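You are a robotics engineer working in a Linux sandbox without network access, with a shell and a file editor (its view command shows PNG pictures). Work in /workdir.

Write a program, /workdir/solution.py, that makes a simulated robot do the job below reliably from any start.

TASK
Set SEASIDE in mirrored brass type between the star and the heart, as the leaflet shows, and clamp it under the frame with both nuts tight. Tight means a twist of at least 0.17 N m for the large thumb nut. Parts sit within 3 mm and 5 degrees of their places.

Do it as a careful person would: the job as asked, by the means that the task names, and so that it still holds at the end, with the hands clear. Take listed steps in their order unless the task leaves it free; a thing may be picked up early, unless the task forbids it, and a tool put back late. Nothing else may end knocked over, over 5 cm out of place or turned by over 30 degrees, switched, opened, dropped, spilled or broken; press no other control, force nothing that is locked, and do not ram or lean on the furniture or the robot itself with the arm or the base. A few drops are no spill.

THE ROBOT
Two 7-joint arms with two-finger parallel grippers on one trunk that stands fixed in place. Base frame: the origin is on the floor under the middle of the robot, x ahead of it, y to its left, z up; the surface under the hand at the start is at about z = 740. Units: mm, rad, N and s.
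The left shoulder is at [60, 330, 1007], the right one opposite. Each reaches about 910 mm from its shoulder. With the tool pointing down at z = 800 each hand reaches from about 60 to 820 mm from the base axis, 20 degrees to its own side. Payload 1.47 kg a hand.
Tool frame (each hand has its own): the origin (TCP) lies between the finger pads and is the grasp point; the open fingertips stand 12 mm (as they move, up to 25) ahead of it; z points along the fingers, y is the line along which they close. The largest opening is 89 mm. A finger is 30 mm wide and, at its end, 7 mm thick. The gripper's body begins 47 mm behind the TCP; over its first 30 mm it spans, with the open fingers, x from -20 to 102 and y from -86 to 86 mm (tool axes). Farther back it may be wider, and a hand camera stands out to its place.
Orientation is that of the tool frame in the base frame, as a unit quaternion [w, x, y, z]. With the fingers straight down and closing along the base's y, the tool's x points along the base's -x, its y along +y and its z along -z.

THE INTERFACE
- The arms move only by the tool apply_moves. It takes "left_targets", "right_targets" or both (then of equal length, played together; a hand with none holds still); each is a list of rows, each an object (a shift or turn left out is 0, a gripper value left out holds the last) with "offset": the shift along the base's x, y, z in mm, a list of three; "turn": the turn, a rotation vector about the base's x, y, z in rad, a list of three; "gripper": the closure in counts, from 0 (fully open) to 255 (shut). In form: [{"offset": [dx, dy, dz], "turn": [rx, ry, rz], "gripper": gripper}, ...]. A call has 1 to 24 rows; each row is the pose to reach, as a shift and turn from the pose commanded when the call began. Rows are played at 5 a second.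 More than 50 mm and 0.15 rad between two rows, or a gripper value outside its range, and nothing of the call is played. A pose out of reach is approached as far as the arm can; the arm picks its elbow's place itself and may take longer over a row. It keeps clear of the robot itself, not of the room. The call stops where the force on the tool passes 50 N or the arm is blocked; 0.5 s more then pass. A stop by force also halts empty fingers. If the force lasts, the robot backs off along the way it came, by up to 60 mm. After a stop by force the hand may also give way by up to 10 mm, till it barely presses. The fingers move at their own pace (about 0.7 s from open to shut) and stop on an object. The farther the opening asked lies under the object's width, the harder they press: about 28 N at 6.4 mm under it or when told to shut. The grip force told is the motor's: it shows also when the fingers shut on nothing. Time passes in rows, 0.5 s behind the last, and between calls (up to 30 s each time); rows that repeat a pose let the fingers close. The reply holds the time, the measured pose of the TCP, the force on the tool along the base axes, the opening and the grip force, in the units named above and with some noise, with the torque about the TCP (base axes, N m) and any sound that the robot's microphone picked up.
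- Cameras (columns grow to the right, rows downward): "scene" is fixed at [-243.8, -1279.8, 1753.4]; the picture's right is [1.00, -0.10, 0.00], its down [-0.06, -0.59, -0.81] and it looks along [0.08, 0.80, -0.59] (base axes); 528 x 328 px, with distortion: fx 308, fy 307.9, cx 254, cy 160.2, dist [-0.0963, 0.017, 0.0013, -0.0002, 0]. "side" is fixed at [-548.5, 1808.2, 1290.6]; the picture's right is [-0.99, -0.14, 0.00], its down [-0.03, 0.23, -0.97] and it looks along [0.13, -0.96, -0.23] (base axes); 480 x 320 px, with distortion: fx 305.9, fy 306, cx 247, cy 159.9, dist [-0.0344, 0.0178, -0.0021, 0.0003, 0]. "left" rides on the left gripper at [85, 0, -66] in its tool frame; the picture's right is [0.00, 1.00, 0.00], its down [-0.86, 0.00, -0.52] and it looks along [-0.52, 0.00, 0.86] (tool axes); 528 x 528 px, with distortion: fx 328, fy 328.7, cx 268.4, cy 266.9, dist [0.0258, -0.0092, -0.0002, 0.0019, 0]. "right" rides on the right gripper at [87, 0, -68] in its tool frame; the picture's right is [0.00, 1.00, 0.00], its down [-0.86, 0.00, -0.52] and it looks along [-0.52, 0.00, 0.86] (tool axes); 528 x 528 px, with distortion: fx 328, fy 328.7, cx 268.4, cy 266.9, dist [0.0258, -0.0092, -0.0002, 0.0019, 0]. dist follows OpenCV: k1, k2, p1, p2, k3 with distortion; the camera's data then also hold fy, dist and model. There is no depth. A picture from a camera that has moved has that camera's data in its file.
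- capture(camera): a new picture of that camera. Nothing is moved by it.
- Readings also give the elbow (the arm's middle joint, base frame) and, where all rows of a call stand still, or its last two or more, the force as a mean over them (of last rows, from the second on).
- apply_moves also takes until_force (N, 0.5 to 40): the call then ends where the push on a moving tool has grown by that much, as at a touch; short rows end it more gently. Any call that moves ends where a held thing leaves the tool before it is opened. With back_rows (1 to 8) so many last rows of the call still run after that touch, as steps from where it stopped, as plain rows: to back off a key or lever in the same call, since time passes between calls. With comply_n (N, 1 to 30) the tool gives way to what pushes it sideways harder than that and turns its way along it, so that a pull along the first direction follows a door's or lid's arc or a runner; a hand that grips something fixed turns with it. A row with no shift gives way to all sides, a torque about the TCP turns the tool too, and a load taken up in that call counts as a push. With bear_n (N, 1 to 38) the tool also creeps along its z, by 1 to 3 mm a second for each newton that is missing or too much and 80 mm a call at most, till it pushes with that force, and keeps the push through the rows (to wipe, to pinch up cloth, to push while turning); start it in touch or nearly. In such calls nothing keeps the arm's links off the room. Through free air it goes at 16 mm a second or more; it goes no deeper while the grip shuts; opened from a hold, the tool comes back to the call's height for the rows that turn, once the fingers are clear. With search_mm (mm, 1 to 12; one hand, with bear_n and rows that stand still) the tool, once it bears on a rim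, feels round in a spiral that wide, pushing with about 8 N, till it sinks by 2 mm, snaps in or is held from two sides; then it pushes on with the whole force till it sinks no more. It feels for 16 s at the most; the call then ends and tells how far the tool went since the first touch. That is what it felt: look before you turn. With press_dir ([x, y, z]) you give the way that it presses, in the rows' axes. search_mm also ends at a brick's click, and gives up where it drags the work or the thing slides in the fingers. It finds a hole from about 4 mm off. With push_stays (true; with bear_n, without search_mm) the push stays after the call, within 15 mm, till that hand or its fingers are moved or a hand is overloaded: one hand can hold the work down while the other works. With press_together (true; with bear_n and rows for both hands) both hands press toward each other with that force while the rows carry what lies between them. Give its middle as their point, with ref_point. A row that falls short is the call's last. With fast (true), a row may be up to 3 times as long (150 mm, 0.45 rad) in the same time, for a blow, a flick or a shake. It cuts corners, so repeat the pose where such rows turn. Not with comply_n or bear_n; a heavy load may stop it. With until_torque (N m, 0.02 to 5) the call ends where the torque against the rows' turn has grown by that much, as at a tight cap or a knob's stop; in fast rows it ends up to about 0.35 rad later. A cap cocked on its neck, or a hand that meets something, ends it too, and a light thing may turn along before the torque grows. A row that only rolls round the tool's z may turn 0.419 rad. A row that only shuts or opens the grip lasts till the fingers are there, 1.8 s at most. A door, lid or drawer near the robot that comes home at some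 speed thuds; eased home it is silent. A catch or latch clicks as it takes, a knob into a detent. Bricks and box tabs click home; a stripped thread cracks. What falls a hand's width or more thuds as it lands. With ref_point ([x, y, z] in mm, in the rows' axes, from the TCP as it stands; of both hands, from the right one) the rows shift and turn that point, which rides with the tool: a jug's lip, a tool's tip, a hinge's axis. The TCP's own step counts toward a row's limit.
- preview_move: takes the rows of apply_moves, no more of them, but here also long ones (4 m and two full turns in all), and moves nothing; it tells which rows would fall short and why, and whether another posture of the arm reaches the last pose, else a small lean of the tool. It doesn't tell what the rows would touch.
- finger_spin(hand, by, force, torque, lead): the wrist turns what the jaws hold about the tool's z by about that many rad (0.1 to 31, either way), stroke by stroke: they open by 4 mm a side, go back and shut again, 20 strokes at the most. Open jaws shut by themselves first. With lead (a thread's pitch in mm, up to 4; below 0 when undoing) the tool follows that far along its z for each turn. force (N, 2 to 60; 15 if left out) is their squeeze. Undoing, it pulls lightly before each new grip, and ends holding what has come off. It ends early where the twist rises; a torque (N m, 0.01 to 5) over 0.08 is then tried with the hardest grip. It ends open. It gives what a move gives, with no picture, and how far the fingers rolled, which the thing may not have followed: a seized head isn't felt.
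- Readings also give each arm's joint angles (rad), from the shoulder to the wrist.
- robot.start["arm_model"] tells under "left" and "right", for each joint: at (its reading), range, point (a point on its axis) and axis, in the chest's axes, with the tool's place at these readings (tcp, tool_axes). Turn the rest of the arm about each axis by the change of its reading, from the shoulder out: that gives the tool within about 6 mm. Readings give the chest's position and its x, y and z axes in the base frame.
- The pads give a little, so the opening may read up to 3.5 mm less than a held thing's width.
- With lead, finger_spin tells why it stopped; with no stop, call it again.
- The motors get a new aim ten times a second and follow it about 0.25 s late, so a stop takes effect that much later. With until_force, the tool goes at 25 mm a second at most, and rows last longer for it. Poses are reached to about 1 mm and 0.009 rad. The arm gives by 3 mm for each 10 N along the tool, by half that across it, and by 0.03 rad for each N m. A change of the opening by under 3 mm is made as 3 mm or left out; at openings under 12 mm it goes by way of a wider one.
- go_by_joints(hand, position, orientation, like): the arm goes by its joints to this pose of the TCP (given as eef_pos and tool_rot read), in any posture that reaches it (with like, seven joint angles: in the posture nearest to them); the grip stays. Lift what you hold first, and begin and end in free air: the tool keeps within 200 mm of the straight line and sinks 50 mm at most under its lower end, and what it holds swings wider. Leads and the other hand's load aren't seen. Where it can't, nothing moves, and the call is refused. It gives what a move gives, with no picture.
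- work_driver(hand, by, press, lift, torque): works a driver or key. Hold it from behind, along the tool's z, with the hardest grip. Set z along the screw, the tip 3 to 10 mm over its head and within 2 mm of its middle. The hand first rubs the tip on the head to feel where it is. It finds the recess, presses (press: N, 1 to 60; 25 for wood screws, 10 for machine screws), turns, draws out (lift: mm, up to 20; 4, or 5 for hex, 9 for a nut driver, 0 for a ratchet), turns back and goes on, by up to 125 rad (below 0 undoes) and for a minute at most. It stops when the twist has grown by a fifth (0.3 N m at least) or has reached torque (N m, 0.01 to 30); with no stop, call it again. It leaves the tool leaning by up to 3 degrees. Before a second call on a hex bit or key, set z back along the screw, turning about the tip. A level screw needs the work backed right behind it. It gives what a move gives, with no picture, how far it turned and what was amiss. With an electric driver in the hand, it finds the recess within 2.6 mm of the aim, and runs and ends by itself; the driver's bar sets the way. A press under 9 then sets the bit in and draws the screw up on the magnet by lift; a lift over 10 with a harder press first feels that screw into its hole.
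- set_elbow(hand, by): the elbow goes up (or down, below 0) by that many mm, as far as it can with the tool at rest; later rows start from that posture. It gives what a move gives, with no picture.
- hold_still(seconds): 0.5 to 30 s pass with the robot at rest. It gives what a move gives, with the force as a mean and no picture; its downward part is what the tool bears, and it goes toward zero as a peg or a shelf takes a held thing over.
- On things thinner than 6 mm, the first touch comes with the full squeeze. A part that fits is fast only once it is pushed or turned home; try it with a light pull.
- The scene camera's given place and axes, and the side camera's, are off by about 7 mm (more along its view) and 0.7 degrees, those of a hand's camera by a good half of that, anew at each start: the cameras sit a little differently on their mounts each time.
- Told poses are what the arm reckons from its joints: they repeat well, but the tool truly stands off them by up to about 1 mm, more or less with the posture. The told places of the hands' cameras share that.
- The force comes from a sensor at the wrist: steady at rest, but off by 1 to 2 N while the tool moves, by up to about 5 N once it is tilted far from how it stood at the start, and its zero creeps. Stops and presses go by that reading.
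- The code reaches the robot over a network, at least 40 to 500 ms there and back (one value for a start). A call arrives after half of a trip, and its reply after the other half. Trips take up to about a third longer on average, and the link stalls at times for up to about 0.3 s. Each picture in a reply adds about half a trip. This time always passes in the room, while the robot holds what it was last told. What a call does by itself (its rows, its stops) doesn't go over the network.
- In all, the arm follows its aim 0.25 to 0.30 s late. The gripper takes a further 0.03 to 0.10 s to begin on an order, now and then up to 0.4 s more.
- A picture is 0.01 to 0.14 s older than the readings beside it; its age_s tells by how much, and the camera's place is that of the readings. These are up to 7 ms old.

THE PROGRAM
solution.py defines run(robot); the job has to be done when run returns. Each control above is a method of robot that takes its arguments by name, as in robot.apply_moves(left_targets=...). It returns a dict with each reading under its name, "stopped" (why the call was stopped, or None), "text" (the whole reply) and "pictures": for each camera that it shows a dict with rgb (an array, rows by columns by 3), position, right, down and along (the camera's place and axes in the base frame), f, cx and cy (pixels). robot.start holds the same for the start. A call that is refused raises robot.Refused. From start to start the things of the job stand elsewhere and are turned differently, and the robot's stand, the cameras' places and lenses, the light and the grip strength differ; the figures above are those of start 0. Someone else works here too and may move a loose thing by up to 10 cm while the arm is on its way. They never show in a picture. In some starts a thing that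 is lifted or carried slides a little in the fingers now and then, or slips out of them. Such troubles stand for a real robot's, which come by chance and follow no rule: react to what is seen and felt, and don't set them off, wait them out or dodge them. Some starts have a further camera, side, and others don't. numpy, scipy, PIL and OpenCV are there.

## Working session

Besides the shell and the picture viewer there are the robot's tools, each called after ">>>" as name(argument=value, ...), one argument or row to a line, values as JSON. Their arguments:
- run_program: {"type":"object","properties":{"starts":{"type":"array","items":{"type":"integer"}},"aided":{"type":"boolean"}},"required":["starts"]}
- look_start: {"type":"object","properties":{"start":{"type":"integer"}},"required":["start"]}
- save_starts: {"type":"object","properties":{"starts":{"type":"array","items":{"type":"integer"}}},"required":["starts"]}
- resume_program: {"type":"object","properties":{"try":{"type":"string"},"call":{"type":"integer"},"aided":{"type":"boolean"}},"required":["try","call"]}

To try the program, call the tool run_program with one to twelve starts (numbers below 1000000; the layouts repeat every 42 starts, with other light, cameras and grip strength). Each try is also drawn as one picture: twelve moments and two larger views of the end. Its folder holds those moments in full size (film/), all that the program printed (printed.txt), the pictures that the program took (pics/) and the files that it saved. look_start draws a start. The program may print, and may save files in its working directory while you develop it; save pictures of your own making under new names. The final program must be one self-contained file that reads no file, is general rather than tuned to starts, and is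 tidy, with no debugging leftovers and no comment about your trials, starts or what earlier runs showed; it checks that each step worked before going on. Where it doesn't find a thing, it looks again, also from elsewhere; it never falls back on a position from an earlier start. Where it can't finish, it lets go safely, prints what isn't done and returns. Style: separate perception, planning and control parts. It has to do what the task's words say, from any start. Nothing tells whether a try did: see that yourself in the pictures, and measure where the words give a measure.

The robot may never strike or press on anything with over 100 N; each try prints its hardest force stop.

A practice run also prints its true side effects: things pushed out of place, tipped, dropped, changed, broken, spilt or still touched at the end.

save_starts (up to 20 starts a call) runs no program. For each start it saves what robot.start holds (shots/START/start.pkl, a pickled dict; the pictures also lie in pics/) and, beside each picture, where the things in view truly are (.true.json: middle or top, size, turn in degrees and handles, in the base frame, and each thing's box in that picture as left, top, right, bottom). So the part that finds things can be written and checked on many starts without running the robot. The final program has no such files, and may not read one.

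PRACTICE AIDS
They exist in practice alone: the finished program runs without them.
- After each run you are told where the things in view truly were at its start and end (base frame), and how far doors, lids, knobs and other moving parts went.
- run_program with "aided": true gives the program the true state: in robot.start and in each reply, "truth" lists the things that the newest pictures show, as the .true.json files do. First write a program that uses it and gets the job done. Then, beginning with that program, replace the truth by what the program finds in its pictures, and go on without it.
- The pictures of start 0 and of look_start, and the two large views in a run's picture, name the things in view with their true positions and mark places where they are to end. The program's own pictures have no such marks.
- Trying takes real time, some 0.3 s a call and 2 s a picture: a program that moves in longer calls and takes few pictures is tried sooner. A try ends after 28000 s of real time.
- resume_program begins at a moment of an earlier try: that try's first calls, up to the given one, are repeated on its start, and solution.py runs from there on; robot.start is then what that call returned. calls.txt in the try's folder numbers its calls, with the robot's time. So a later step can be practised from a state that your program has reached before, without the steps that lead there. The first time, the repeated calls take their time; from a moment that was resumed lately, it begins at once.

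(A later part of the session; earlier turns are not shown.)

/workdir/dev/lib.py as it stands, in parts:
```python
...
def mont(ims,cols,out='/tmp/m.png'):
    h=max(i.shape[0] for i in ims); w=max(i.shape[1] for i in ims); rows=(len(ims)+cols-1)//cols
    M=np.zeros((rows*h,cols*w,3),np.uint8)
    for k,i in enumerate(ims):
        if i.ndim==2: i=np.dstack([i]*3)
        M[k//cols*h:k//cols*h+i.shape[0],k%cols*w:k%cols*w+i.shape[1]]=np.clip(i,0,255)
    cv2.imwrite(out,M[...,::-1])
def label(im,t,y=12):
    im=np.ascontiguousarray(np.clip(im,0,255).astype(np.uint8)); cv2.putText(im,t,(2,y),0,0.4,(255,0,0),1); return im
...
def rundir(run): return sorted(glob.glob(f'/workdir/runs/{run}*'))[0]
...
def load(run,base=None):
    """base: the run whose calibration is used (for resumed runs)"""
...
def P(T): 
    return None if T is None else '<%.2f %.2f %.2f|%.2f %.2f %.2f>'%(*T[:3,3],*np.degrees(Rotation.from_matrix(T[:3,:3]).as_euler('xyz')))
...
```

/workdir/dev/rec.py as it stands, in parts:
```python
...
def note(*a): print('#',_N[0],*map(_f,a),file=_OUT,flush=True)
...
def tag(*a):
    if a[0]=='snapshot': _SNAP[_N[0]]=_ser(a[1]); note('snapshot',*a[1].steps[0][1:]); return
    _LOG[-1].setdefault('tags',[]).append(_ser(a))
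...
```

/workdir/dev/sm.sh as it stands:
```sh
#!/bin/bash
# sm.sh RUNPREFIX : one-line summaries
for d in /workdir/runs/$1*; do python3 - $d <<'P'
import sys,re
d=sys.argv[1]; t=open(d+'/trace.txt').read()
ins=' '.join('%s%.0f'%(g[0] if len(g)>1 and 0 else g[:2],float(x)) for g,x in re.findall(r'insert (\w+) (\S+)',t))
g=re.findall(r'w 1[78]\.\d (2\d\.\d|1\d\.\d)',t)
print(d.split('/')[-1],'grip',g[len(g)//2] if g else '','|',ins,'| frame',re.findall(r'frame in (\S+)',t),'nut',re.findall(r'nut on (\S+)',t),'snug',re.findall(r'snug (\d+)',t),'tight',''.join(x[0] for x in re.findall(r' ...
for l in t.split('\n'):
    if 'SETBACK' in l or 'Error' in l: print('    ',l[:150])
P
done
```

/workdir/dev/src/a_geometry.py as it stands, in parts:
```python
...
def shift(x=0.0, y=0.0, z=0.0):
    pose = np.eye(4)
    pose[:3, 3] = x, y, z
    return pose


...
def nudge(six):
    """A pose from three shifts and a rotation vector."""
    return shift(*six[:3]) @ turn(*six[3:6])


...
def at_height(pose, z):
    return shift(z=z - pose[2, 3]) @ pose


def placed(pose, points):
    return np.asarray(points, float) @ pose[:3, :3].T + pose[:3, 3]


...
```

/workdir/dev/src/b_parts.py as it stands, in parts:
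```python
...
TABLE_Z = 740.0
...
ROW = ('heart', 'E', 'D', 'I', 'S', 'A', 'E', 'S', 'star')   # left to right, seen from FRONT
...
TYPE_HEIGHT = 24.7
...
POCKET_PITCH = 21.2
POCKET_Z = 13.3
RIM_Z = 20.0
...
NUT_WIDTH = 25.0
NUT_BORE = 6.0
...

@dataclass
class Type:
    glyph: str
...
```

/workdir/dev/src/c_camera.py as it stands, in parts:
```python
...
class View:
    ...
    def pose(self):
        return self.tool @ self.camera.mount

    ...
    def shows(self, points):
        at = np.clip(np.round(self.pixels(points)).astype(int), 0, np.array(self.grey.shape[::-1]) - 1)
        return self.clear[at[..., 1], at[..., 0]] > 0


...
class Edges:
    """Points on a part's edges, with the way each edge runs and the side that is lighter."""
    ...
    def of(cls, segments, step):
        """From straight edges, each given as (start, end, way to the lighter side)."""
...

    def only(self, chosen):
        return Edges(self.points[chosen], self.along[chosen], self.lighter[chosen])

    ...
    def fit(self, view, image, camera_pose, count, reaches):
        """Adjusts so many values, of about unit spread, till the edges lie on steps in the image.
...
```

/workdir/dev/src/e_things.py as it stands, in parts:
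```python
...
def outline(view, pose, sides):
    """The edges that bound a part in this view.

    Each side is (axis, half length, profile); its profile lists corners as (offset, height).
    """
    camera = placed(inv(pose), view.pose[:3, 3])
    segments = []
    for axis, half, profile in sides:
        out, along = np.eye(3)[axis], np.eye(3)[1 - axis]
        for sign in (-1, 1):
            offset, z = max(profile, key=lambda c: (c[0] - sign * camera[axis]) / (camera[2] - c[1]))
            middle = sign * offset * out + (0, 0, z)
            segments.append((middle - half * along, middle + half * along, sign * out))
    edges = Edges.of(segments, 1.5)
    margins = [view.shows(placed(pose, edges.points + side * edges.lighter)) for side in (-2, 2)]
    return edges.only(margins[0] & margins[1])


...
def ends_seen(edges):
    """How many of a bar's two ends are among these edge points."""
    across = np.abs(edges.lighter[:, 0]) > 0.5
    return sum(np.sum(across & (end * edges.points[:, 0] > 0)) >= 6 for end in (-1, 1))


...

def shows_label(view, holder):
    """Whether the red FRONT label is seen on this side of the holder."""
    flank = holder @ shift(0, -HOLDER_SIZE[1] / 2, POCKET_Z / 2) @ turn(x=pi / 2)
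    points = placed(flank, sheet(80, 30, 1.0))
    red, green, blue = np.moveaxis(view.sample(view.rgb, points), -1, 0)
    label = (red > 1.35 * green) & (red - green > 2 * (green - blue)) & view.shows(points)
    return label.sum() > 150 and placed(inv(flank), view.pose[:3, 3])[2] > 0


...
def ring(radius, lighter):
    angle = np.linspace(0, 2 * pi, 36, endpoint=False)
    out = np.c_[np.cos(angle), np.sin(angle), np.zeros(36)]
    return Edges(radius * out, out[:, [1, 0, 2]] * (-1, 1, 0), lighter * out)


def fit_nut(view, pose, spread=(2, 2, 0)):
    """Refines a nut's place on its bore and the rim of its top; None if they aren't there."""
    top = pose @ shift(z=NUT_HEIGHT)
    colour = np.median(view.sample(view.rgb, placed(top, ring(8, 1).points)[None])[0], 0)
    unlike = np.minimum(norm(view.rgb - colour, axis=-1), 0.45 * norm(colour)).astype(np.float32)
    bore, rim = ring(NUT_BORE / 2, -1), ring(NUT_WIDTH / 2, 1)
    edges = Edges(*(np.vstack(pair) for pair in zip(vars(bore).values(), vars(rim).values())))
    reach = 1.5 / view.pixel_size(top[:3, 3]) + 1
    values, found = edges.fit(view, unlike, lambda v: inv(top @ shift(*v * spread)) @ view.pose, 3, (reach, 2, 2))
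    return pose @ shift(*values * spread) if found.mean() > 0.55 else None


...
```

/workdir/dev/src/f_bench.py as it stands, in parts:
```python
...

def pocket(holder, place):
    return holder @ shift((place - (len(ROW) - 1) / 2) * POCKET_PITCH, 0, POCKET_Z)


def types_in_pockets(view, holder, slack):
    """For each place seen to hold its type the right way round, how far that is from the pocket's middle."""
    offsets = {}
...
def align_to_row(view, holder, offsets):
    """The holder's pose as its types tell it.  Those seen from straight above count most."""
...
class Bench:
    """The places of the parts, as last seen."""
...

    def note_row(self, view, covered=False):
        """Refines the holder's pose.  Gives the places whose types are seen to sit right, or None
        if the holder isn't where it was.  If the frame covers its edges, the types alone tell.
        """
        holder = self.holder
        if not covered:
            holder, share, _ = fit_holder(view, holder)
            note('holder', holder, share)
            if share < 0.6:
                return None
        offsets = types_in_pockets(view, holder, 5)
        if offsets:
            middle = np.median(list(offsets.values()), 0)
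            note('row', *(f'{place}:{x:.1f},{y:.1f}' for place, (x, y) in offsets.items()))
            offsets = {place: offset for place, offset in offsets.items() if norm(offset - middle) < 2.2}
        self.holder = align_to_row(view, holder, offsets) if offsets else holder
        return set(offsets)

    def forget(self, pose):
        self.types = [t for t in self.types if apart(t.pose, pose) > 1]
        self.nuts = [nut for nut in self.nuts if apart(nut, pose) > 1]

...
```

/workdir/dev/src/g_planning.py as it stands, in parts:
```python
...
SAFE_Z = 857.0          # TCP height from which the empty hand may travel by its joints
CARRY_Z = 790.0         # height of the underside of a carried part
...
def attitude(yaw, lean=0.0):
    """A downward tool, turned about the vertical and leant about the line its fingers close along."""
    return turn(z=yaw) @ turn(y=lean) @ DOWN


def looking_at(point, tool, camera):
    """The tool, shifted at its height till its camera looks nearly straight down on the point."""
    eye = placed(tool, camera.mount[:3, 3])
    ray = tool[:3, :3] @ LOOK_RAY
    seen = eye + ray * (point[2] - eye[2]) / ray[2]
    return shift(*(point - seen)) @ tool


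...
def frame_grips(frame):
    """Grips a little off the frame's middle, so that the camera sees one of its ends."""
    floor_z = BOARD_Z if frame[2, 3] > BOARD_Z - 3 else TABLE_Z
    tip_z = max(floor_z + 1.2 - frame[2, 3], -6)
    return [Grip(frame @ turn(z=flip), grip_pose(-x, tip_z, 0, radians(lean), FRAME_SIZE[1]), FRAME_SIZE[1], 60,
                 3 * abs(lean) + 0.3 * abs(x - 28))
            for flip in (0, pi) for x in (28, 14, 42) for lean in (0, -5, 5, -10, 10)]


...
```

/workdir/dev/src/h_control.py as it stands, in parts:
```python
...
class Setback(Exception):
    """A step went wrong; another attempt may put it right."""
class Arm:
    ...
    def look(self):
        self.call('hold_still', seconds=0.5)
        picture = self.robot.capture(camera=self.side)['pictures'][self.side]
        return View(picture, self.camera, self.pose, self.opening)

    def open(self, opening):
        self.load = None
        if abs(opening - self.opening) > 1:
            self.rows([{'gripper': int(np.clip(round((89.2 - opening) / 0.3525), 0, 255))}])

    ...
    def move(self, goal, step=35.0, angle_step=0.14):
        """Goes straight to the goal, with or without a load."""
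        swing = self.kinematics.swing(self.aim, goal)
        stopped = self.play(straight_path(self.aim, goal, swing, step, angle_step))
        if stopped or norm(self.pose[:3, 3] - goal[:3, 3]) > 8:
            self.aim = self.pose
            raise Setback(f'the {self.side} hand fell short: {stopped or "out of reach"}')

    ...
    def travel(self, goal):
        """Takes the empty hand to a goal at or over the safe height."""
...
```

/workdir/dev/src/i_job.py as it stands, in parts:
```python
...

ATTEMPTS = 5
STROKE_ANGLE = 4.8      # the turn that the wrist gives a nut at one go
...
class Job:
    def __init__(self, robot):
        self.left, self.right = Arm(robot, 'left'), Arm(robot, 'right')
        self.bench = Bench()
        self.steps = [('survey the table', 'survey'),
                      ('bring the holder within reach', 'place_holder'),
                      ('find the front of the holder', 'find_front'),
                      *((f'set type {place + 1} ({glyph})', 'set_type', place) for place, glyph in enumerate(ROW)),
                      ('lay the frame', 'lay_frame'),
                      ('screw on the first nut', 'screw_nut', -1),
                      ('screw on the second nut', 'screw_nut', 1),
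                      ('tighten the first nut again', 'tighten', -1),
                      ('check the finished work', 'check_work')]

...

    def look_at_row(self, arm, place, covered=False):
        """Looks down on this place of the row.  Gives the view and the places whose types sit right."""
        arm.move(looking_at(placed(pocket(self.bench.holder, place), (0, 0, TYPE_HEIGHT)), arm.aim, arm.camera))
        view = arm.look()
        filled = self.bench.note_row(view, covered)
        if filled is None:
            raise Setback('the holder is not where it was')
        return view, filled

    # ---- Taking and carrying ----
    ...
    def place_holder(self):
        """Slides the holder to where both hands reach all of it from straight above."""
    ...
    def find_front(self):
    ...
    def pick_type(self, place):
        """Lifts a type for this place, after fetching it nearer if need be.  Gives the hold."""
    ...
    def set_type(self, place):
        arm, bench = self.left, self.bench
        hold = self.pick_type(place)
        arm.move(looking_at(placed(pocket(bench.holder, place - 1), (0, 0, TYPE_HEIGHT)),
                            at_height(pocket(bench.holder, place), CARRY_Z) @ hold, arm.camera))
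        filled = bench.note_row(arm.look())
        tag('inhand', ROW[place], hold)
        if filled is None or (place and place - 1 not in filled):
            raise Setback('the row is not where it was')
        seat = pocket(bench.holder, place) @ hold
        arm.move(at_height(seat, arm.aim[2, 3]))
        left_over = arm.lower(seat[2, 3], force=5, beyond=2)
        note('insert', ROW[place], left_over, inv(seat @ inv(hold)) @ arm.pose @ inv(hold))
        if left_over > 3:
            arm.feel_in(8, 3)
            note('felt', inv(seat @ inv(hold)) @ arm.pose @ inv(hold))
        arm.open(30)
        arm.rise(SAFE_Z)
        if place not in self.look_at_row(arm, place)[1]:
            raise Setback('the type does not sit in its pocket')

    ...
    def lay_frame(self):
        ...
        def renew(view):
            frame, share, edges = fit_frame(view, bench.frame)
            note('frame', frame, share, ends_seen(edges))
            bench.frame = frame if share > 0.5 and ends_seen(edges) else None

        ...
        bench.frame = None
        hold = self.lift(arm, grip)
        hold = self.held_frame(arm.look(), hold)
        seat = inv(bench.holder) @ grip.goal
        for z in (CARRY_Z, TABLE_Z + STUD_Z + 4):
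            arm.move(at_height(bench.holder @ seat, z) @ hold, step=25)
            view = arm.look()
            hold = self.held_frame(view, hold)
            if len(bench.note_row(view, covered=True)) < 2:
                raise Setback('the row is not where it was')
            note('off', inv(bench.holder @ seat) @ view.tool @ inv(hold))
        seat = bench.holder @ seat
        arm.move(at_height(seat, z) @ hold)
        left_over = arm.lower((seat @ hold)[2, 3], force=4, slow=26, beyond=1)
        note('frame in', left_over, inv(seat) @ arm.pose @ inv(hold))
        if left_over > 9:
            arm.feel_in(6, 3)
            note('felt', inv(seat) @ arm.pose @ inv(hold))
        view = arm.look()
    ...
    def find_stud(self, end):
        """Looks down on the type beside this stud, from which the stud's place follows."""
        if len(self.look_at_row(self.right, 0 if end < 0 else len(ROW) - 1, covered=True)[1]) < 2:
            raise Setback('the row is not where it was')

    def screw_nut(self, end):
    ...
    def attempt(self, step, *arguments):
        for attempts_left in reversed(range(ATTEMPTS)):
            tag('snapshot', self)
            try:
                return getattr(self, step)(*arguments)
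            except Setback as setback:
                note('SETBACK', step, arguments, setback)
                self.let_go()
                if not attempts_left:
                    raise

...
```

View /tmp/m.png

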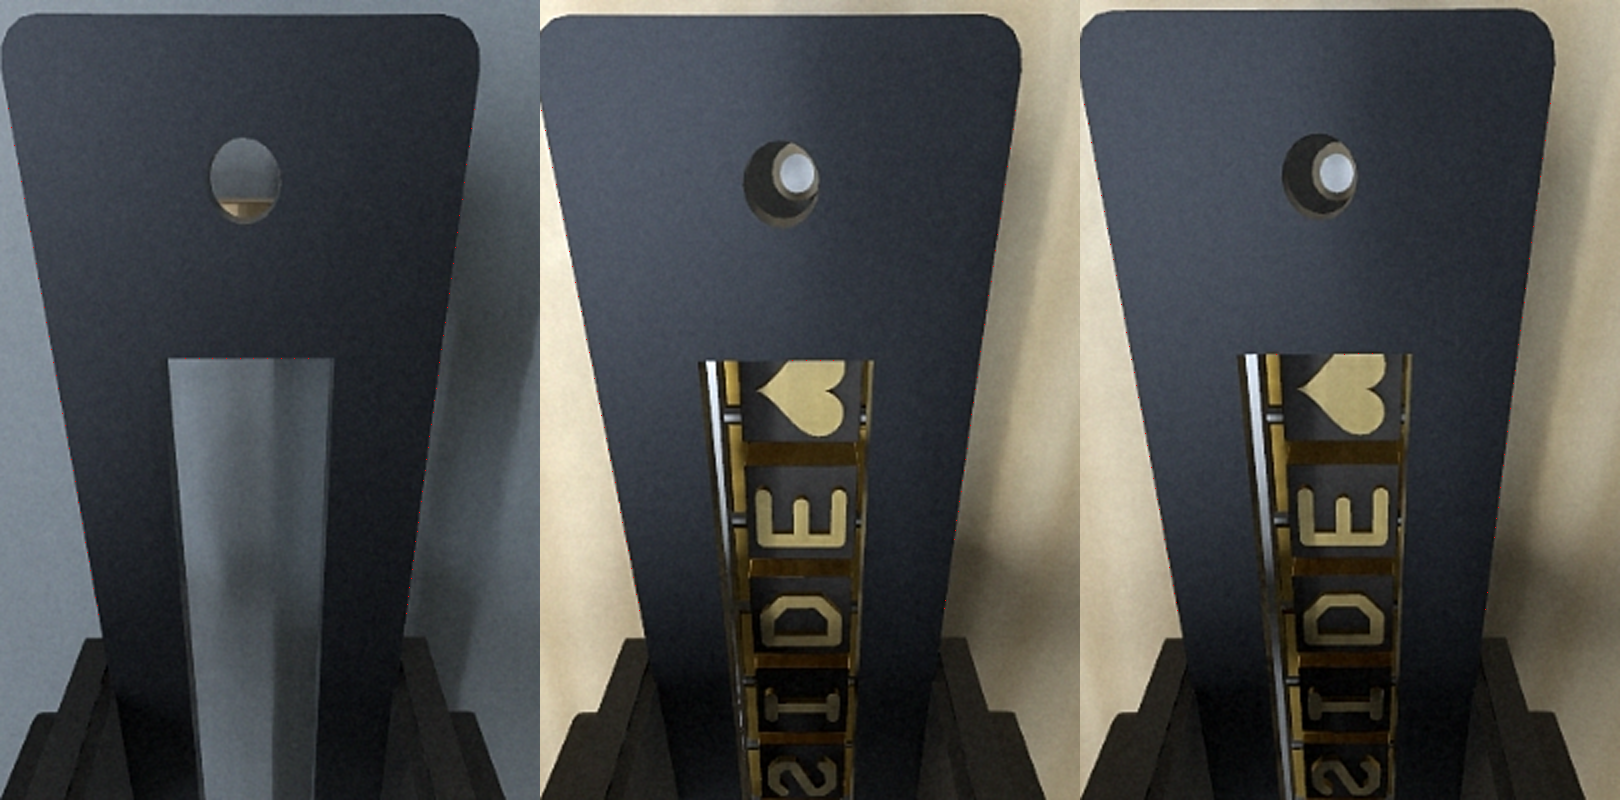

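```bash
cd /workdir/dev && python3 - <<'E'
import re
def sub(f,a,b,c=1):
    s=open('src/'+f).read(); assert s.count(a)>=1,(f,a); open('src/'+f,'w').write(s.replace(a,b,c))
sub('c_camera.py','''    def only(self, chosen):''','''    def __add__(self, other):
        return Edges(*(np.vstack(pair) for pair in zip(vars(self).values(), vars(other).values())))

    def only(self, chosen):''')
sub('e_things.py','''    bore, rim = ring(NUT_BORE / 2, -1), ring(NUT_WIDTH / 2, 1)
    edges = Edges(*(np.vstack(pair) for pair in zip(vars(bore).values(), vars(rim).values())))
''','''    edges = ring(NUT_BORE / 2, -1) + ring(NUT_WIDTH / 2, 1)
''')
sub('e_things.py','for side in (-2, 2)]','for side in (-1.5, 1.5)]')
sub('e_things.py','''def shows_label(''','''def pocket_edges(view, holder, empty, tops):
    """The pockets' rim near the camera, and where the empty pockets' dark walls meet their floors and tops."""
    eye = placed(inv(holder), view.pose[:3, 3])[0]
    half = len(ROW) * POCKET_PITCH / 2 - 2
    edges = Edges.of([((-half, side * 14.3, RIM_Z), (half, side * 14.3, RIM_Z), (0, side, 0)) for side in (-1, 1)], 2)
    for place in empty:
        for side in (-1, 1):
            for offset, z, lighter in [(9.4, POCKET_Z, -side), (10.15, RIM_Z - 0.3, side)][:1 + tops]:
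                x = pocket(np.eye(4), place)[0, 3] + side * offset
                if side * (x - eye) > 3:
                    edges += Edges.of([((x, -10, z), (x, 10, z), (lighter, 0, 0))], 1)
    return edges.only((np.abs(edges.points[:, 0] - eye) < 60) & view.shows(placed(holder, edges.points)))


def fit_pockets(view, holder, empty):
    """Refines the holder's pose on a close view of its pockets; None if they aren't there."""
    spread = np.array([2, 2, 0, 0, 0, 0.02])
    for reaches, tops in (((5, 3), False), ((1.5, 1.5), True)):
        edges = pocket_edges(view, holder, empty, tops)
        if len(edges.points) < 30:
            return None
        values, found = edges.fit(view, np.log(view.grey + 10),
                                  lambda v: inv(holder @ nudge(v * spread)) @ view.pose, 6, reaches)
        holder = holder @ nudge(values * spread)
    note('pockets', holder, found.mean())
    return holder if found.mean() > 0.6 else None


def shows_label(''')
sub('f_bench.py','''def pocket(holder, place):
    return holder @ shift((place - (len(ROW) - 1) / 2) * POCKET_PITCH, 0, POCKET_Z)


''','')
sub('b_parts.py','''@dataclass
class Type:''','''def pocket(holder, place):
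    return holder @ shift((place - (len(ROW) - 1) / 2) * POCKET_PITCH, 0, POCKET_Z)


@dataclass
class Type:''')
s=open('src/f_bench.py').read()
a=s.index('    def note_row'); b=s.index('    def forget')
s=s[:a]+'''    def note_row(self, view, filled):
        """Refines the holder's pose, taking it to hold that many types.

        Gives the places whose types are seen to sit right, or None if the holder isn't where it was.
        """
        empty = range(filled, len(ROW))
        holder = fit_pockets(view, self.holder, empty) if empty else self.holder
        if holder is None:
            return None
        offsets = types_in_pockets(view, holder, 2.2 if empty else 5)
        note('row', *(f'{place}:{x:.1f},{y:.1f}' for place, (x, y) in offsets.items()))
        if not empty:
            middle = np.median(list(offsets.values()) or [(0, 0)], 0)
            offsets = {place: offset for place, offset in offsets.items() if norm(offset - middle) < 2.2}
            if not offsets:
                return None
            holder = align_to_row(view, holder, offsets)
        self.holder = holder
        return set(offsets)

'''+s[b:]
open('src/f_bench.py','w').write(s)
sub('g_planning.py','0.3 * abs(x - 28))','0.3 * abs(x - 35))')
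sub('g_planning.py','for x in (28, 14, 42)','for x in (35, 22, 48)')
sub('i_job.py','''    def look_at_row(self, arm, place, covered=False):
        """Looks down on this place of the row.  Gives the view and the places whose types sit right."""
        arm.move(looking_at(placed(pocket(self.bench.holder, place), (0, 0, TYPE_HEIGHT)), arm.aim, arm.camera))
        view = arm.look()
        filled = self.bench.note_row(view, covered)
        if filled is None:
            raise Setback('the holder is not where it was')
        return view, filled
''','''    def read_row(self, view, filled=len(ROW)):
        seated = self.bench.note_row(view, filled)
        if seated is None:
            self.holder_astray = True
            raise Setback('the holder is not where it was')
        return seated

    def look_at_row(self, arm, place, filled=len(ROW), tool=None):
        """Looks down on this place of the row.  Gives the places whose types are seen to sit right."""
        point = placed(pocket(self.bench.holder, place), (0, 0, TYPE_HEIGHT))
        arm.move(looking_at(point, arm.aim if tool is None else tool, arm.camera))
        return self.read_row(arm.look(), filled)

    def go_over_row(self, arm, place):
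        arm.travel(self.bench.holder @ pocket(np.eye(4), place) @ at_height(attitude(0), SAFE_Z - TABLE_Z - POCKET_Z))
''')
sub('i_job.py','''        self.bench = Bench()
''','''        self.bench = Bench()
        self.holder_astray = False
        self.retrying = False
''')
sub('i_job.py','''        hold = self.pick_type(place)
        arm.move(looking_at(placed(pocket(bench.holder, place - 1), (0, 0, TYPE_HEIGHT)),
                            at_height(pocket(bench.holder, place), CARRY_Z) @ hold, arm.camera))
        filled = bench.note_row(arm.look())
        tag('inhand', ROW[place], hold)
        if filled is None or (place and place - 1 not in filled):
            raise Setback('the row is not where it was')
''','''        if self.retrying:
            self.go_over_row(arm, place)
            if place in self.look_at_row(arm, place, place + 1):
                return
        hold = self.pick_type(place)
        seated = self.look_at_row(arm, place - 0.5, place, at_height(pocket(bench.holder, place), CARRY_Z) @ hold)
        tag('inhand', ROW[place], hold)
        if place and place - 1 not in seated:
            self.holder_astray = True
            raise Setback('the row is not where it was')
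''')
sub('i_job.py','self.look_at_row(arm, place)[1]:','self.look_at_row(arm, place, place + 1):')
sub('i_job.py','''            if len(bench.note_row(view, covered=True)) < 2:
                raise Setback('the row is not where it was')
''','''            self.read_row(view)
''')
sub('i_job.py','''        if len(self.look_at_row(self.right, 0 if end < 0 else len(ROW) - 1, covered=True)[1]) < 2:
            raise Setback('the row is not where it was')
''','''        self.look_at_row(self.right, 0 if end < 0 else len(ROW) - 1)
''')
sub('i_job.py','share > 0.5 and ends_seen(edges) else None','share > 0.4 and ends_seen(edges) else None')
sub('i_job.py','''            try:
                return getattr(self, step)(*arguments)
''','''            self.retrying = attempts_left < ATTEMPTS - 1
            try:
                if self.holder_astray:
                    self.place_holder()
                    self.find_front()
                    self.holder_astray = False
                return getattr(self, step)(*arguments)
''')
sub('i_job.py','ATTEMPTS = 5','ATTEMPTS = 4')
E
./build.sh
```

```text
1580 ../solution.py
```

>>> run_program(
  starts=[3,4,5,6],
  aided=true,
)

```text
start 3: the program ran to its end; ended at 613 s after 352 calls; force stops 0; side effects: none; picture: runs/019_start3/film.png
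truly, at the start (base frame, mm): type holder middle [613.0, -85.0, 760.0], turned -60.0 degrees; star type middle [662.0, 118.0, 760.0], turned -90.0 degrees; letter s type middle [734.0, 178.0, 760.0], turned 90.0 degrees; letter e type middle [594.0, 288.0, 760.0], turned 135.0 degrees; letter a type middle [590.0, 118.0, 760.0], turned -90.0 degrees; letter s type middle [675.0, 241.0, 760.0], turned -26.0 degrees; letter i type middle [590.0, 238.0, 760.0], turned -96.0 degrees; letter d type middle [749.0, 228.0, 760.0], turned 7.0 degrees; letter e type middle [662.0, 178.0, 760.0], turned -180.0 degrees; heart type middle [607.0, 185.0, 760.0], turned -152.0 degrees; clamp frame middle [711.0, -376.0, 759.0], turned -91.0 degrees; large thumb nut middle [612.0, -305.0, 758.0], turned -91.0 degrees; large thumb nut middle [593.0, -351.0, 758.0], turned -2.0 degrees; type board middle [660.0, 220.0, 744.0], turned -90.0 degrees; clamp board middle [656.0, -375.0, 748.0], turned -91.0 degrees; letter t type middle [662.0, 298.0, 760.0], turned 85.0 degrees
truly, at the end (base frame, mm): type holder middle [399.0, -86.0, 760.0], turned -86.0 degrees; star type middle [405.0, -170.0, 766.0], turned -86.0 degrees; letter s type middle [399.0, -86.0, 766.0], turned 94.0 degrees; letter e type middle [402.0, -128.0, 766.0], turned -86.0 degrees; letter a type middle [400.0, -107.0, 766.0], turned -85.0 degrees; letter s type middle [404.0, -149.0, 766.0], turned -86.0 degrees; letter i type middle [398.0, -65.0, 766.0], turned -86.0 degrees; letter d type middle [396.0, -44.0, 766.0], turned -86.0 degrees; letter e type middle [394.0, -23.0, 766.0], turned -86.0 degrees; heart type middle [393.0, -2.0, 766.0], turned -86.0 degrees; clamp frame middle [399.0, -86.0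, 763.0], turned -86.0 degrees; large thumb nut middle [408.0, -198.0, 777.0], turned -113.0 degrees; large thumb nut middle [391.0, 26.0, 777.0], turned -25.0 degrees; eyelet tin middle [565.0, -625.0, 755.0], turned -84.0 degrees; red tape gun middle [449.0, -727.0, 769.0], turned 0.0 degrees; clamp board middle [656.0, -375.0, 748.0], turned -91.0 degrees

start 4: the program ran to its end; ended at 566 s after 273 calls; force stops 0; side effects: none; picture: runs/019_start4/film.png
truly, at the start (base frame, mm): type holder middle [582.0, -25.0, 760.0], turned -34.0 degrees; star type middle [612.0, 168.0, 760.0], turned -90.0 degrees; letter s type middle [684.0, 228.0, 760.0], turned 90.0 degrees; letter e type middle [540.0, 348.0, 760.0], turned -82.0 degrees; letter a type middle [540.0, 168.0, 760.0], turned -90.0 degrees; letter s type middle [601.0, 276.0, 760.0], turned 91.0 degrees; letter i type middle [540.0, 288.0, 760.0], turned -96.0 degrees; letter d type middle [684.0, 288.0, 760.0], turned 90.0 degrees; letter e type middle [612.0, 228.0, 760.0], turned 180.0 degrees; heart type middle [540.0, 228.0, 760.0], turned -85.0 degrees; clamp frame middle [651.0, -368.0, 759.0], turned -98.0 degrees; large thumb nut middle [577.0, -303.0, 758.0], turned -4.0 degrees; large thumb nut middle [551.0, -364.0, 758.0], turned -98.0 degrees; type board middle [610.0, 270.0, 744.0], turned -90.0 degrees; letter t type middle [612.0, 348.0, 760.0], turned 85.0 degrees; letter f type middle [684.0, 168.0, 760.0], turned -90.0 degrees
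truly, at the end (base frame, mm): type holder middle [398.0, -54.0, 760.0], turned -88.0 degrees; star type middle [401.0, -139.0, 766.0], turned -88.0 degrees; letter s type middle [400.0, -117.0, 766.0], turned 91.0 degrees; letter e type middle [397.0, 9.0, 766.0], turned -88.0 degrees; letter a type middle [399.0, -75.0, 766.0], turned -88.0 degrees; letter s type middle [399.0, -54.0, 766.0], turned 92.0 degrees; letter i type middle [398.0, -33.0, 766.0], turned -88.0 degrees; letter d type middle [397.0, -12.0, 766.0], turned -88.0 degrees; letter e type middle [400.0, -96.0, 766.0], turned -88.0 degrees; clamp frame middle [653.0, -368.0, 759.0], turned -98.0 degrees; large thumb nut middle [577.0, -303.0, 758.0], turned -4.0 degrees; large thumb nut middle [551.0, -364.0, 758.0], turned -98.0 degrees; clamp board middle [597.0, -360.0, 748.0], turned -98.0 degrees; eyelet tin middle [515.0, -575.0, 755.0], turned -84.0 degrees; title stamp leaflet middle [877.0, -46.0, 873.0], turned -89.0 degrees; letter t type middle [612.0, 348.0, 760.0], turned 85.0 degrees
*arguments)
           ~~~~~~~~~~~~~~~~~~~^^^^^^^^^^^^
  File "solution.py", line 1397, in lay_frame
    hold = self.held_frame(view, hold)
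  File "solution.py", line 1378, in held_frame
    raise Setback('the frame has turned in the fingers')
<run_path>.Setback: the frame has turned in the fingers

start 5: the program ran to its end; ended at 837 s after 426 calls; force stops 0; side effects: none; picture: runs/019_start5/film.png
truly, at the start (base frame, mm): type holder middle [605.0, -29.0, 760.0], turned -176.0 degrees; star type middle [662.0, 168.0, 760.0], turned -90.0 degrees; letter s type middle [734.0, 228.0, 760.0], turned 90.0 degrees; letter e type middle [590.0, 348.0, 760.0], turned -82.0 degrees; letter a type middle [571.0, 162.0, 760.0], turned 58.0 degrees; letter s type middle [662.0, 288.0, 760.0], turned 0.0 degrees; letter i type middle [590.0, 288.0, 760.0], turned -96.0 degrees; letter d type middle [734.0, 288.0, 760.0], turned 90.0 degrees; letter e type middle [657.0, 218.0, 760.0], turned -71.0 degrees; heart type middle [590.0, 228.0, 760.0], turned -85.0 degrees; clamp frame middle [722.0, -320.0, 759.0], turned -89.0 degrees; large thumb nut middle [622.0, -251.0, 758.0], turned -89.0 degrees; large thumb nut middle [602.0, -318.0, 758.0], turned -125.0 degrees; type board middle [660.0, 270.0, 744.0], turned -90.0 degrees; letter t type middle [662.0, 348.0, 760.0], turned 85.0 degrees; letter f type middle [734.0, 168.0, 760.0], turned -90.0 degrees
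truly, at the end (base frame, mm): type holder middle [399.0, -31.0, 760.0], turned -98.0 degrees; star type middle [388.0, -114.0, 766.0], turned -97.0 degrees; letter s type middle [400.0, -31.0, 766.0], turned 83.0 degrees; letter e type middle [408.0, 31.0, 766.0], turned -98.0 degrees; letter a type middle [397.0, -52.0, 766.0], turned -98.0 degrees; letter s type middle [391.0, -93.0, 766.0], turned 82.0 degrees; letter i type middle [402.0, -10.0, 766.0], turned -98.0 degrees; letter d type middle [405.0, 11.0, 766.0], turned -97.0 degrees; letter e type middle [394.0, -72.0, 766.0], turned -98.0 degrees; heart type middle [410.0, 53.0, 766.0], turned -98.0 degrees; clamp frame middle [399.0, -31.0, 763.0], turned -97.0 degrees; large thumb nut middle [384.0, -142.0, 777.0], turned 44.0 degrees; large thumb nut middle [414.0, 80.0, 777.0], turned -143.0 degrees; letter t type middle [662.0, 348.0, 760.0], turned 85.0 degrees
nut(end), bench.note_nuts,
                         lambda grip: looking_at(placed(grip.part, (0, 0, NUT_HEIGHT)), grip.hover, arm.camera))
  File "solution.py", line 1228, in approach
    raise Setback('no grip has room and is within reach')
<run_path>.Setback: no grip has room and is within reach

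start 6: the program ran to its end; ended at 350 s after 177 calls; force stops 0; side effects: none; picture: runs/019_start6/film.png
truly, at the start (base frame, mm): type holder middle [708.0, -34.0, 760.0], turned -27.0 degrees; star type middle [712.0, 168.0, 760.0], turned -90.0 degrees; letter s type middle [788.0, 242.0, 760.0], turned 1.0 degrees; letter e type middle [640.0, 348.0, 760.0], turned -82.0 degrees; letter a type middle [640.0, 168.0, 760.0], turned -90.0 degrees; letter s type middle [712.0, 288.0, 760.0], turned 0.0 degrees; letter i type middle [640.0, 288.0, 760.0], turned -96.0 degrees; letter d type middle [784.0, 288.0, 760.0], turned 90.0 degrees; letter e type middle [725.0, 237.0, 760.0], turned 74.0 degrees; heart type middle [640.0, 228.0, 760.0], turned -85.0 degrees; clamp frame middle [749.0, -367.0, 759.0], turned -89.0 degrees; large thumb nut middle [648.0, -298.0, 758.0], turned -89.0 degrees; large thumb nut middle [645.0, -345.0, 758.0], turned -1.0 degrees; type board middle [710.0, 270.0, 744.0], turned -90.0 degrees; letter t type middle [712.0, 348.0, 760.0], turned 85.0 degrees
truly, at the end (base frame, mm): type holder middle [400.0, -54.0, 760.0], turned -86.0 degrees; star type middle [712.0, 168.0, 760.0], turned -90.0 degrees; letter s type middle [788.0, 242.0, 760.0], turned 1.0 degrees; letter e type middle [395.0, 9.0, 766.0], turned -86.0 degrees; letter a type middle [640.0, 168.0, 760.0], turned -90.0 degrees; letter s type middle [712.0, 288.0, 760.0], turned 0.0 degrees; letter i type middle [640.0, 288.0, 760.0], turned -96.0 degrees; letter d type middle [401.0, 148.0, 752.0], turned -85.0 degrees; letter e type middle [725.0, 237.0, 760.0], turned 74.0 degrees; heart type middle [393.0, 30.0, 766.0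], turned -86.0 degrees; clamp frame middle [749.0, -367.0, 759.0], turned -89.0 degrees; large thumb nut middle [648.0, -298.0, 758.0], turned -89.0 degrees; large thumb nut middle [645.0, -345.0, 758.0], turned -1.0 degrees; red tape gun middle [499.0, -678.0, 769.0], turned 0.0 degrees; eyelet tin middle [615.0, -575.0, 755.0], turned -84.0 degrees; clamp board middle [694.0, -368.0, 748.0], turned -89.0 degrees
^^^^^^^^^^^^^
  File "solution.py", line 1214, in look_at_row
    return self.read_row(arm.look(), filled)
           ~~~~~~~~~~~~~^^^^^^^^^^^^^^^^^^^^
  File "solution.py", line 1207, in read_row
    raise Setback('the holder is not where it was')
<run_path>.Setback: the holder is not where it was
```

```bash
cd /workdir/dev && ./sm.sh 019; grep -E "held frame|frame in|ends|# .* frame <" /workdir/runs/019_start4/trace.txt | head -20; echo; grep -E "pockets|row " /workdir/runs/019_start6/trace.txt | grep '^#'; echo; sed -n '/snapshot screw_nut -1/,$p' /workdir/runs/019_start5/trace.txt | grep -E "^#|until_torque|^T" | cut -c1-190 | head -70
```

```text
019_start3 grip 27.5 | he1 E0 D1 I1 S1 A4 E-0 S0 st-0 | frame ['0.72'] nut ['-0.15', '-0.05'] snug ['7', '7', '0'] tight TTT
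019_start4 grip 27.9 | he1 E0 D-0 I-1 S0 A-0 E0 S5 st0 | frame [] nut [] snug [] tight 
     # 206 SETBACK lay_frame [] the frame has turned in the fingers
     # 227 SETBACK lay_frame [] the frame has turned in the fingers
     # 248 SETBACK lay_frame [] the frame has turned in the fingers
     # 269 SETBACK lay_frame [] the frame has turned in the fingers
019_start5 grip 22.7 | he-1 E-1 D0 I-0 S1 A0 E0 S0 st5 | frame ['6.50', '0.58'] nut ['0.65', '0.15'] snug ['7', '5'] tight TFFFF
     # 164 SETBACK set_type [7] a part slipped out of the left hand
     # 255 SETBACK lay_frame [] the frame does not go down over the types
     # 414 SETBACK screw_nut [1] the fingers slip before the nut is tight
     # 426 SETBACK screw_nut [1] no grip has room and is within reach
     # 426 SETBACK screw_nut [1] no grip has room and is within reach
     # 426 SETBACK screw_nut [1] no grip has room and is within reach
019_start6 grip 27.9 | he0 E0 | frame [] nut [] snug [] tight 
     # 48 SETBACK set_type [0] the holder is not where it was
     # 63 SETBACK set_type [0] the holder is not where it was
     # 142 SETBACK set_type [2] the row is not where it was
     # 157 SETBACK set_type [2] the holder is not where it was
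     # 167 SETBACK set_type [2] the holder is not where it was
     # 177 SETBACK set_type [2] the holder is not where it was
# 197 frame <651.2 -368.9 756.9|0.0 0.0 81.8> 0.58 2
# 203 held frame <-0.3 -0.2 -0.2|0.1 -0.3 -0.0> 0.97 1
# 206 held frame <-0.0 0.0 -0.0|0.1 0.0 0.0> 0.90 0
# 218 frame <651.5 -368.7 756.9|0.0 0.0 81.8> 0.57 2
# 224 held frame <-0.1 0.0 0.1|0.1 -0.1 0.3> 0.97 1
# 227 held frame <-0.0 -0.0 -0.1|-0.0 0.0 -0.0> 0.91 0
# 239 frame <652.6 -369.0 756.5|0.0 0.0 82.1> 0.57 2
# 245 held frame <-0.6 -0.1 0.1|0.1 0.0 0.1> 0.95 1
# 248 held frame <0.0 -0.0 -0.1|0.0 0.0 -0.0> 0.91 0
# 260 frame <653.0 -369.5 757.2|0.0 0.0 82.2> 0.57 2
# 266 held frame <-0.4 -0.1 -0.1|0.0 -0.0 0.1> 0.96 1
# 269 held frame <0.0 0.0 -0.0|0.0 0.0 0.0> 0.92 0

# 48 pockets <394.9 -53.4 740.0|0.0 0.0 -85.8> 0.48
# 63 pockets <395.5 -53.0 740.0|0.0 0.0 -85.7> 0.47
# 73 pockets <399.3 -53.0 740.0|0.0 0.0 -85.7> 1.00
# 96 pockets <399.4 -53.2 740.0|0.0 0.0 -85.6> 0.99
# 103 pockets <399.6 -52.9 740.0|0.0 0.0 -85.5> 1.00
# 103 row 0:0.9,-0.2
# 113 pockets <399.4 -53.1 740.0|0.0 0.0 -85.6> 1.00
# 113 row 0:0.9,-0.2
# 120 pockets <399.3 -52.5 740.0|0.0 0.0 -85.4> 1.00
# 120 row 1:0.8,0.2 0:1.1,-0.1
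# 142 pockets <399.6 -51.5 740.0|0.0 0.0 -85.6> 0.81
# 142 SETBACK set_type [2] the row is not where it was
# 157 pockets <399.8 -52.3 740.0|0.0 0.0 -82.1> 0.43
# 167 pockets <396.0 -52.5 740.0|0.0 0.0 -85.1> 0.46
# 177 pockets <400.3 -52.1 740.0|0.0 0.0 -81.7> 0.40

# 286 snapshot screw_nut -1
# 286 plan <601.3 -318.7 747.3|0.0 0.0 -90.0> <-0.0 0.0 38.3|180.0 0.0 180.0> 37 2.13
T 290 clamp frame(400.0, -31.0, 763.0) y-97.0 t0
# 290 plan <601.9 -318.1 747.3|0.0 0.0 -90.0> <-0.0 0.0 38.3|180.0 0.0 180.0> 37 2.00
T 298 large thumb nut(413.0, -16.0, 800.0) y-125.0 t0
# 298 row 2:0.0,0.1 1:0.4,0.2 0:-0.2,-0.1
# 300 nut on 0.65 <0.3 -0.1 -0.7|0.0 0.2 0.0>
. 305 apply_moves r {'until_torque': 0.08} 569.0 [414.6, 79.5, 805.3] F [-1.9, 0.5, 3.1] w 24.8 23.0  
. 309 apply_moves r {'until_torque': 0.08} 579.2 [414.4, 80.0, 804.5] F [-0.1, 2.3, 0.2] w 24.8 23.2  
. 313 apply_moves r {'until_torque': 0.08} 588.3 [414.5, 79.4, 805.0] F [-0.4, 0.2, 0.7] w 24.8 23.3  
. 317 apply_moves r {'until_torque': 0.08} 598.4 [414.4, 80.3, 805.0] F [-0.5, 2.0, 0.0] w 24.5 23.0  
. 321 apply_moves r {'until_torque': 0.08} 608.1 [414.5, 79.7, 804.8] F [-0.8, 0.3, 0.4] w 24.8 22.9  
. 325 apply_moves r {'until_torque': 0.08} 617.9 [414.4, 79.8, 804.9] F [-0.1, 1.8, 0.5] w 24.8 23.1  
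. 329 apply_moves r {'until_torque': 0.08} 627.6 [414.3, 79.7, 804.6] F [0.0, 2.1, 0.4] w 24.8 22.9  
. 333 apply_moves r {'until_torque': 0.08} 637.9 [414.8, 79.5, 804.9] F [-0.7, -1.1, 1.4] w 24.8 22.6 row 12: the torque grew by the amount asked 
# 334 snug 7
. 340 apply_moves r {'until_torque': 0.19} 652.7 [414.5, 79.7, 804.3] F [-0.8, -0.2, 0.5] w 24.5 23.0 row 4: the torque grew by the amount asked 
# 341 tight True
T 343 letter e type(408.0, 31.0, 766.0) y-98.0 t0; large thumb nut(414.0, 80.0, 777.0) y-143.0 t0
# 343 seated <-0.1 0.0 -0.3|0.0 0.0 90.0>
# 344 snapshot screw_nut 1
# 344 plan <620.5 -251.7 747.3|0.0 0.0 -90.0> <-0.0 0.0 38.3|180.0 0.0 180.0> 37 3.16
# 347 plan <621.4 -251.2 747.3|0.0 0.0 -90.0> <-0.0 0.0 38.3|180.0 0.0 180.0> 37 2.00
T 355 large thumb nut(391.0, -185.0, 801.0) y-89.0 t0
# 355 row 8:-0.9,-0.7 7:-1.0,-0.3
# 357 nut on 0.15 <-0.5 -0.3 -0.2|0.2 0.2 0.2>
. 362 apply_moves r {'until_torque': 0.08} 691.7 [384.5, -142.1, 804.4] F [-1.3, -3.6, 1.0] w 24.5 23.1  
. 366 apply_moves r {'until_torque': 0.08} 701.2 [384.9, -142.0, 804.5] F [-1.0, -3.3, 1.1] w 24.8 22.6  
. 370 apply_moves r {'until_torque': 0.08} 711.6 [384.5, -142.1, 804.9] F [-1.3, -3.3, 1.5] w 24.8 22.2  
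. 374 apply_moves r {'until_torque': 0.08} 721.6 [384.8, -142.1, 804.4] F [-1.6, -3.0, 1.1] w 24.8 22.6  
. 378 apply_moves r {'until_torque': 0.08} 731.9 [384.6, -142.2, 804.4] F [-1.7, -2.9, 1.0] w 24.8 22.9  
. 382 apply_moves r {'until_torque': 0.08} 739.5 [384.7, -142.0, 805.8] F [-1.1, -1.1, 0.6] w 24.8 22.9 row 3: the torque grew by the amount asked 
# 383 snug 5
. 389 apply_moves r {'until_torque': 0.19} 755.1 [384.5, -142.4, 804.6] F [-1.4, -0.4, 0.5] w 24.8 22.9  
# 390 tight False
. 396 apply_moves r {'until_torque': 0.19} 773.1 [384.3, -142.1, 803.9] F [-0.5, 0.1, 0.1] w 24.5 22.8  
# 397 tight False
. 403 apply_moves r {'until_torque': 0.19} 790.7 [384.4, -142.4, 804.2] F [-1.1, 0.0, 0.0] w 24.5 23.2  
# 404 tight False
. 410 apply_moves r {'until_torque': 0.19} 808.4 [384.4, -142.1, 804.1] F [-1.2, 0.2, -0.4] w 24.8 23.2  
# 411 tight False
T 413 letter e type(394.0, -72.0, 766.0) y-98.0 t0; clamp frame(399.0, -31.0, 763.0) y-97.0 t0; large thumb nut(384.0, -142.0, 777.0) y44.0 t0
# 413 seated None
# 414 SETBACK screw_nut [1] the fingers slip before the nut is tight
# 414 snapshot screw_nut 1
# 418 plan <436.2 103.2 740.0|0.0 0.0 -120.0> <-0.0 0.0 38.3|180.0 0.0 180.0> 37 9.37
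# 426 SETBACK screw_nut [1] no grip has room and is within reach
# 426 snapshot screw_nut 1
# 426 SETBACK screw_nut [1] no grip has room and is within reach
# 426 snapshot screw_nut 1
# 426 SETBACK screw_nut [1] no grip has room and is within reach
Traceback (most recent call last):
```

```bash
cd /workdir/dev && grep -E "work <|holder <" /workdir/runs/019_start6/trace.txt; cat > /tmp/b.py <<'E'
from lib import *
ims=[]
V=load('019_start6'); print(P(inv(V[48].camera.told_mount)@V[48].camera.mount),P(V[48].camera.mount),V[48].focal)
for n in (48,142,157): ims.append(label(V[n].rgb,str(n)))
V=load('019_start4'); ims.append(label(V[206].rgb,'206')); print(P(V[206].camera.mount),V[206].focal)
mont(ims,4)
L=pickle.load(open(rundir('019_start5')+'/log.pkl','rb'))
for e in L:
    if (328<=e['n']<=341 or 377<=e['n']<=411) and 'right_torque' in e['reply']: print(e['n'],e['reply']['right_torque'][2],e['reply']['right_gripper_width'],end=' | ')
E
python3 -c "import sys; sys.path.insert(0,'.'); exec(open('/tmp/b.py').read())"
```

```text
# 22 holder <707.3 -33.9 740.0|0.0 0.0 152.7> 0.99
# 34 work <394.8 -51.6 740.0|0.0 0.0 94.1>
<0.21 -2.39 -1.33|-0.14 0.09 0.14> <89.30 1.04 -67.68|-31.11 0.14 90.00> [328.  328.7]
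<80.50 5.25 -61.62|-31.03 0.52 90.61> [328.  328.7]
328 0.03 24.8 | 329 0.04 24.8 | 330 0.0 37.1 | 331 0.01 37.1 | 332 0.03 24.8 | 333 -0.04 24.8 | 334 0.01 37.1 | 335 0.01 36.7 | 336 0.03 24.8 | 337 0.1 24.8 | 338 0.0 37.7 | 339 -0.02 24.8 | 340 -0.06 24.5 | 341 0.01 36.7 | 377 -0.01 24.8 | 378 0.03 24.8 | 379 0.01 37.7 | 380 0.01 37.7 | 381 -0.02 24.8 | 382 0.03 24.8 | 383 0.01 36.7 | 384 0.0 36.7 | 385 -0.01 24.8 | 386 0.03 24.8 | 387 0.02 37.7 | 388 0.01 24.8 | 389 0.0 24.8 | 390 0.0 37.7 | 391 0.01 37.7 | 392 0.01 24.5 | 393 -0.02 24.5 | 394 0.0 36.7 | 395 0.0 24.5 | 396 -0.01 24.5 | 397 0.01 36.7 | 398 0.01 36.7 | 399 0.03 24.8 | 400 0.0 24.5 | 401 0.01 36.7 | 402 0.01 24.5 | 403 0.03 24.5 | 404 0.01 36.7 | 405 0.0 36.7 | 406 -0.02 24.8 | 407 0.01 24.8 | 408 0.01 37.7 | 409 0.02 24.8 | 410 0.0 24.8 | 411 0.0 37.7 | 
```

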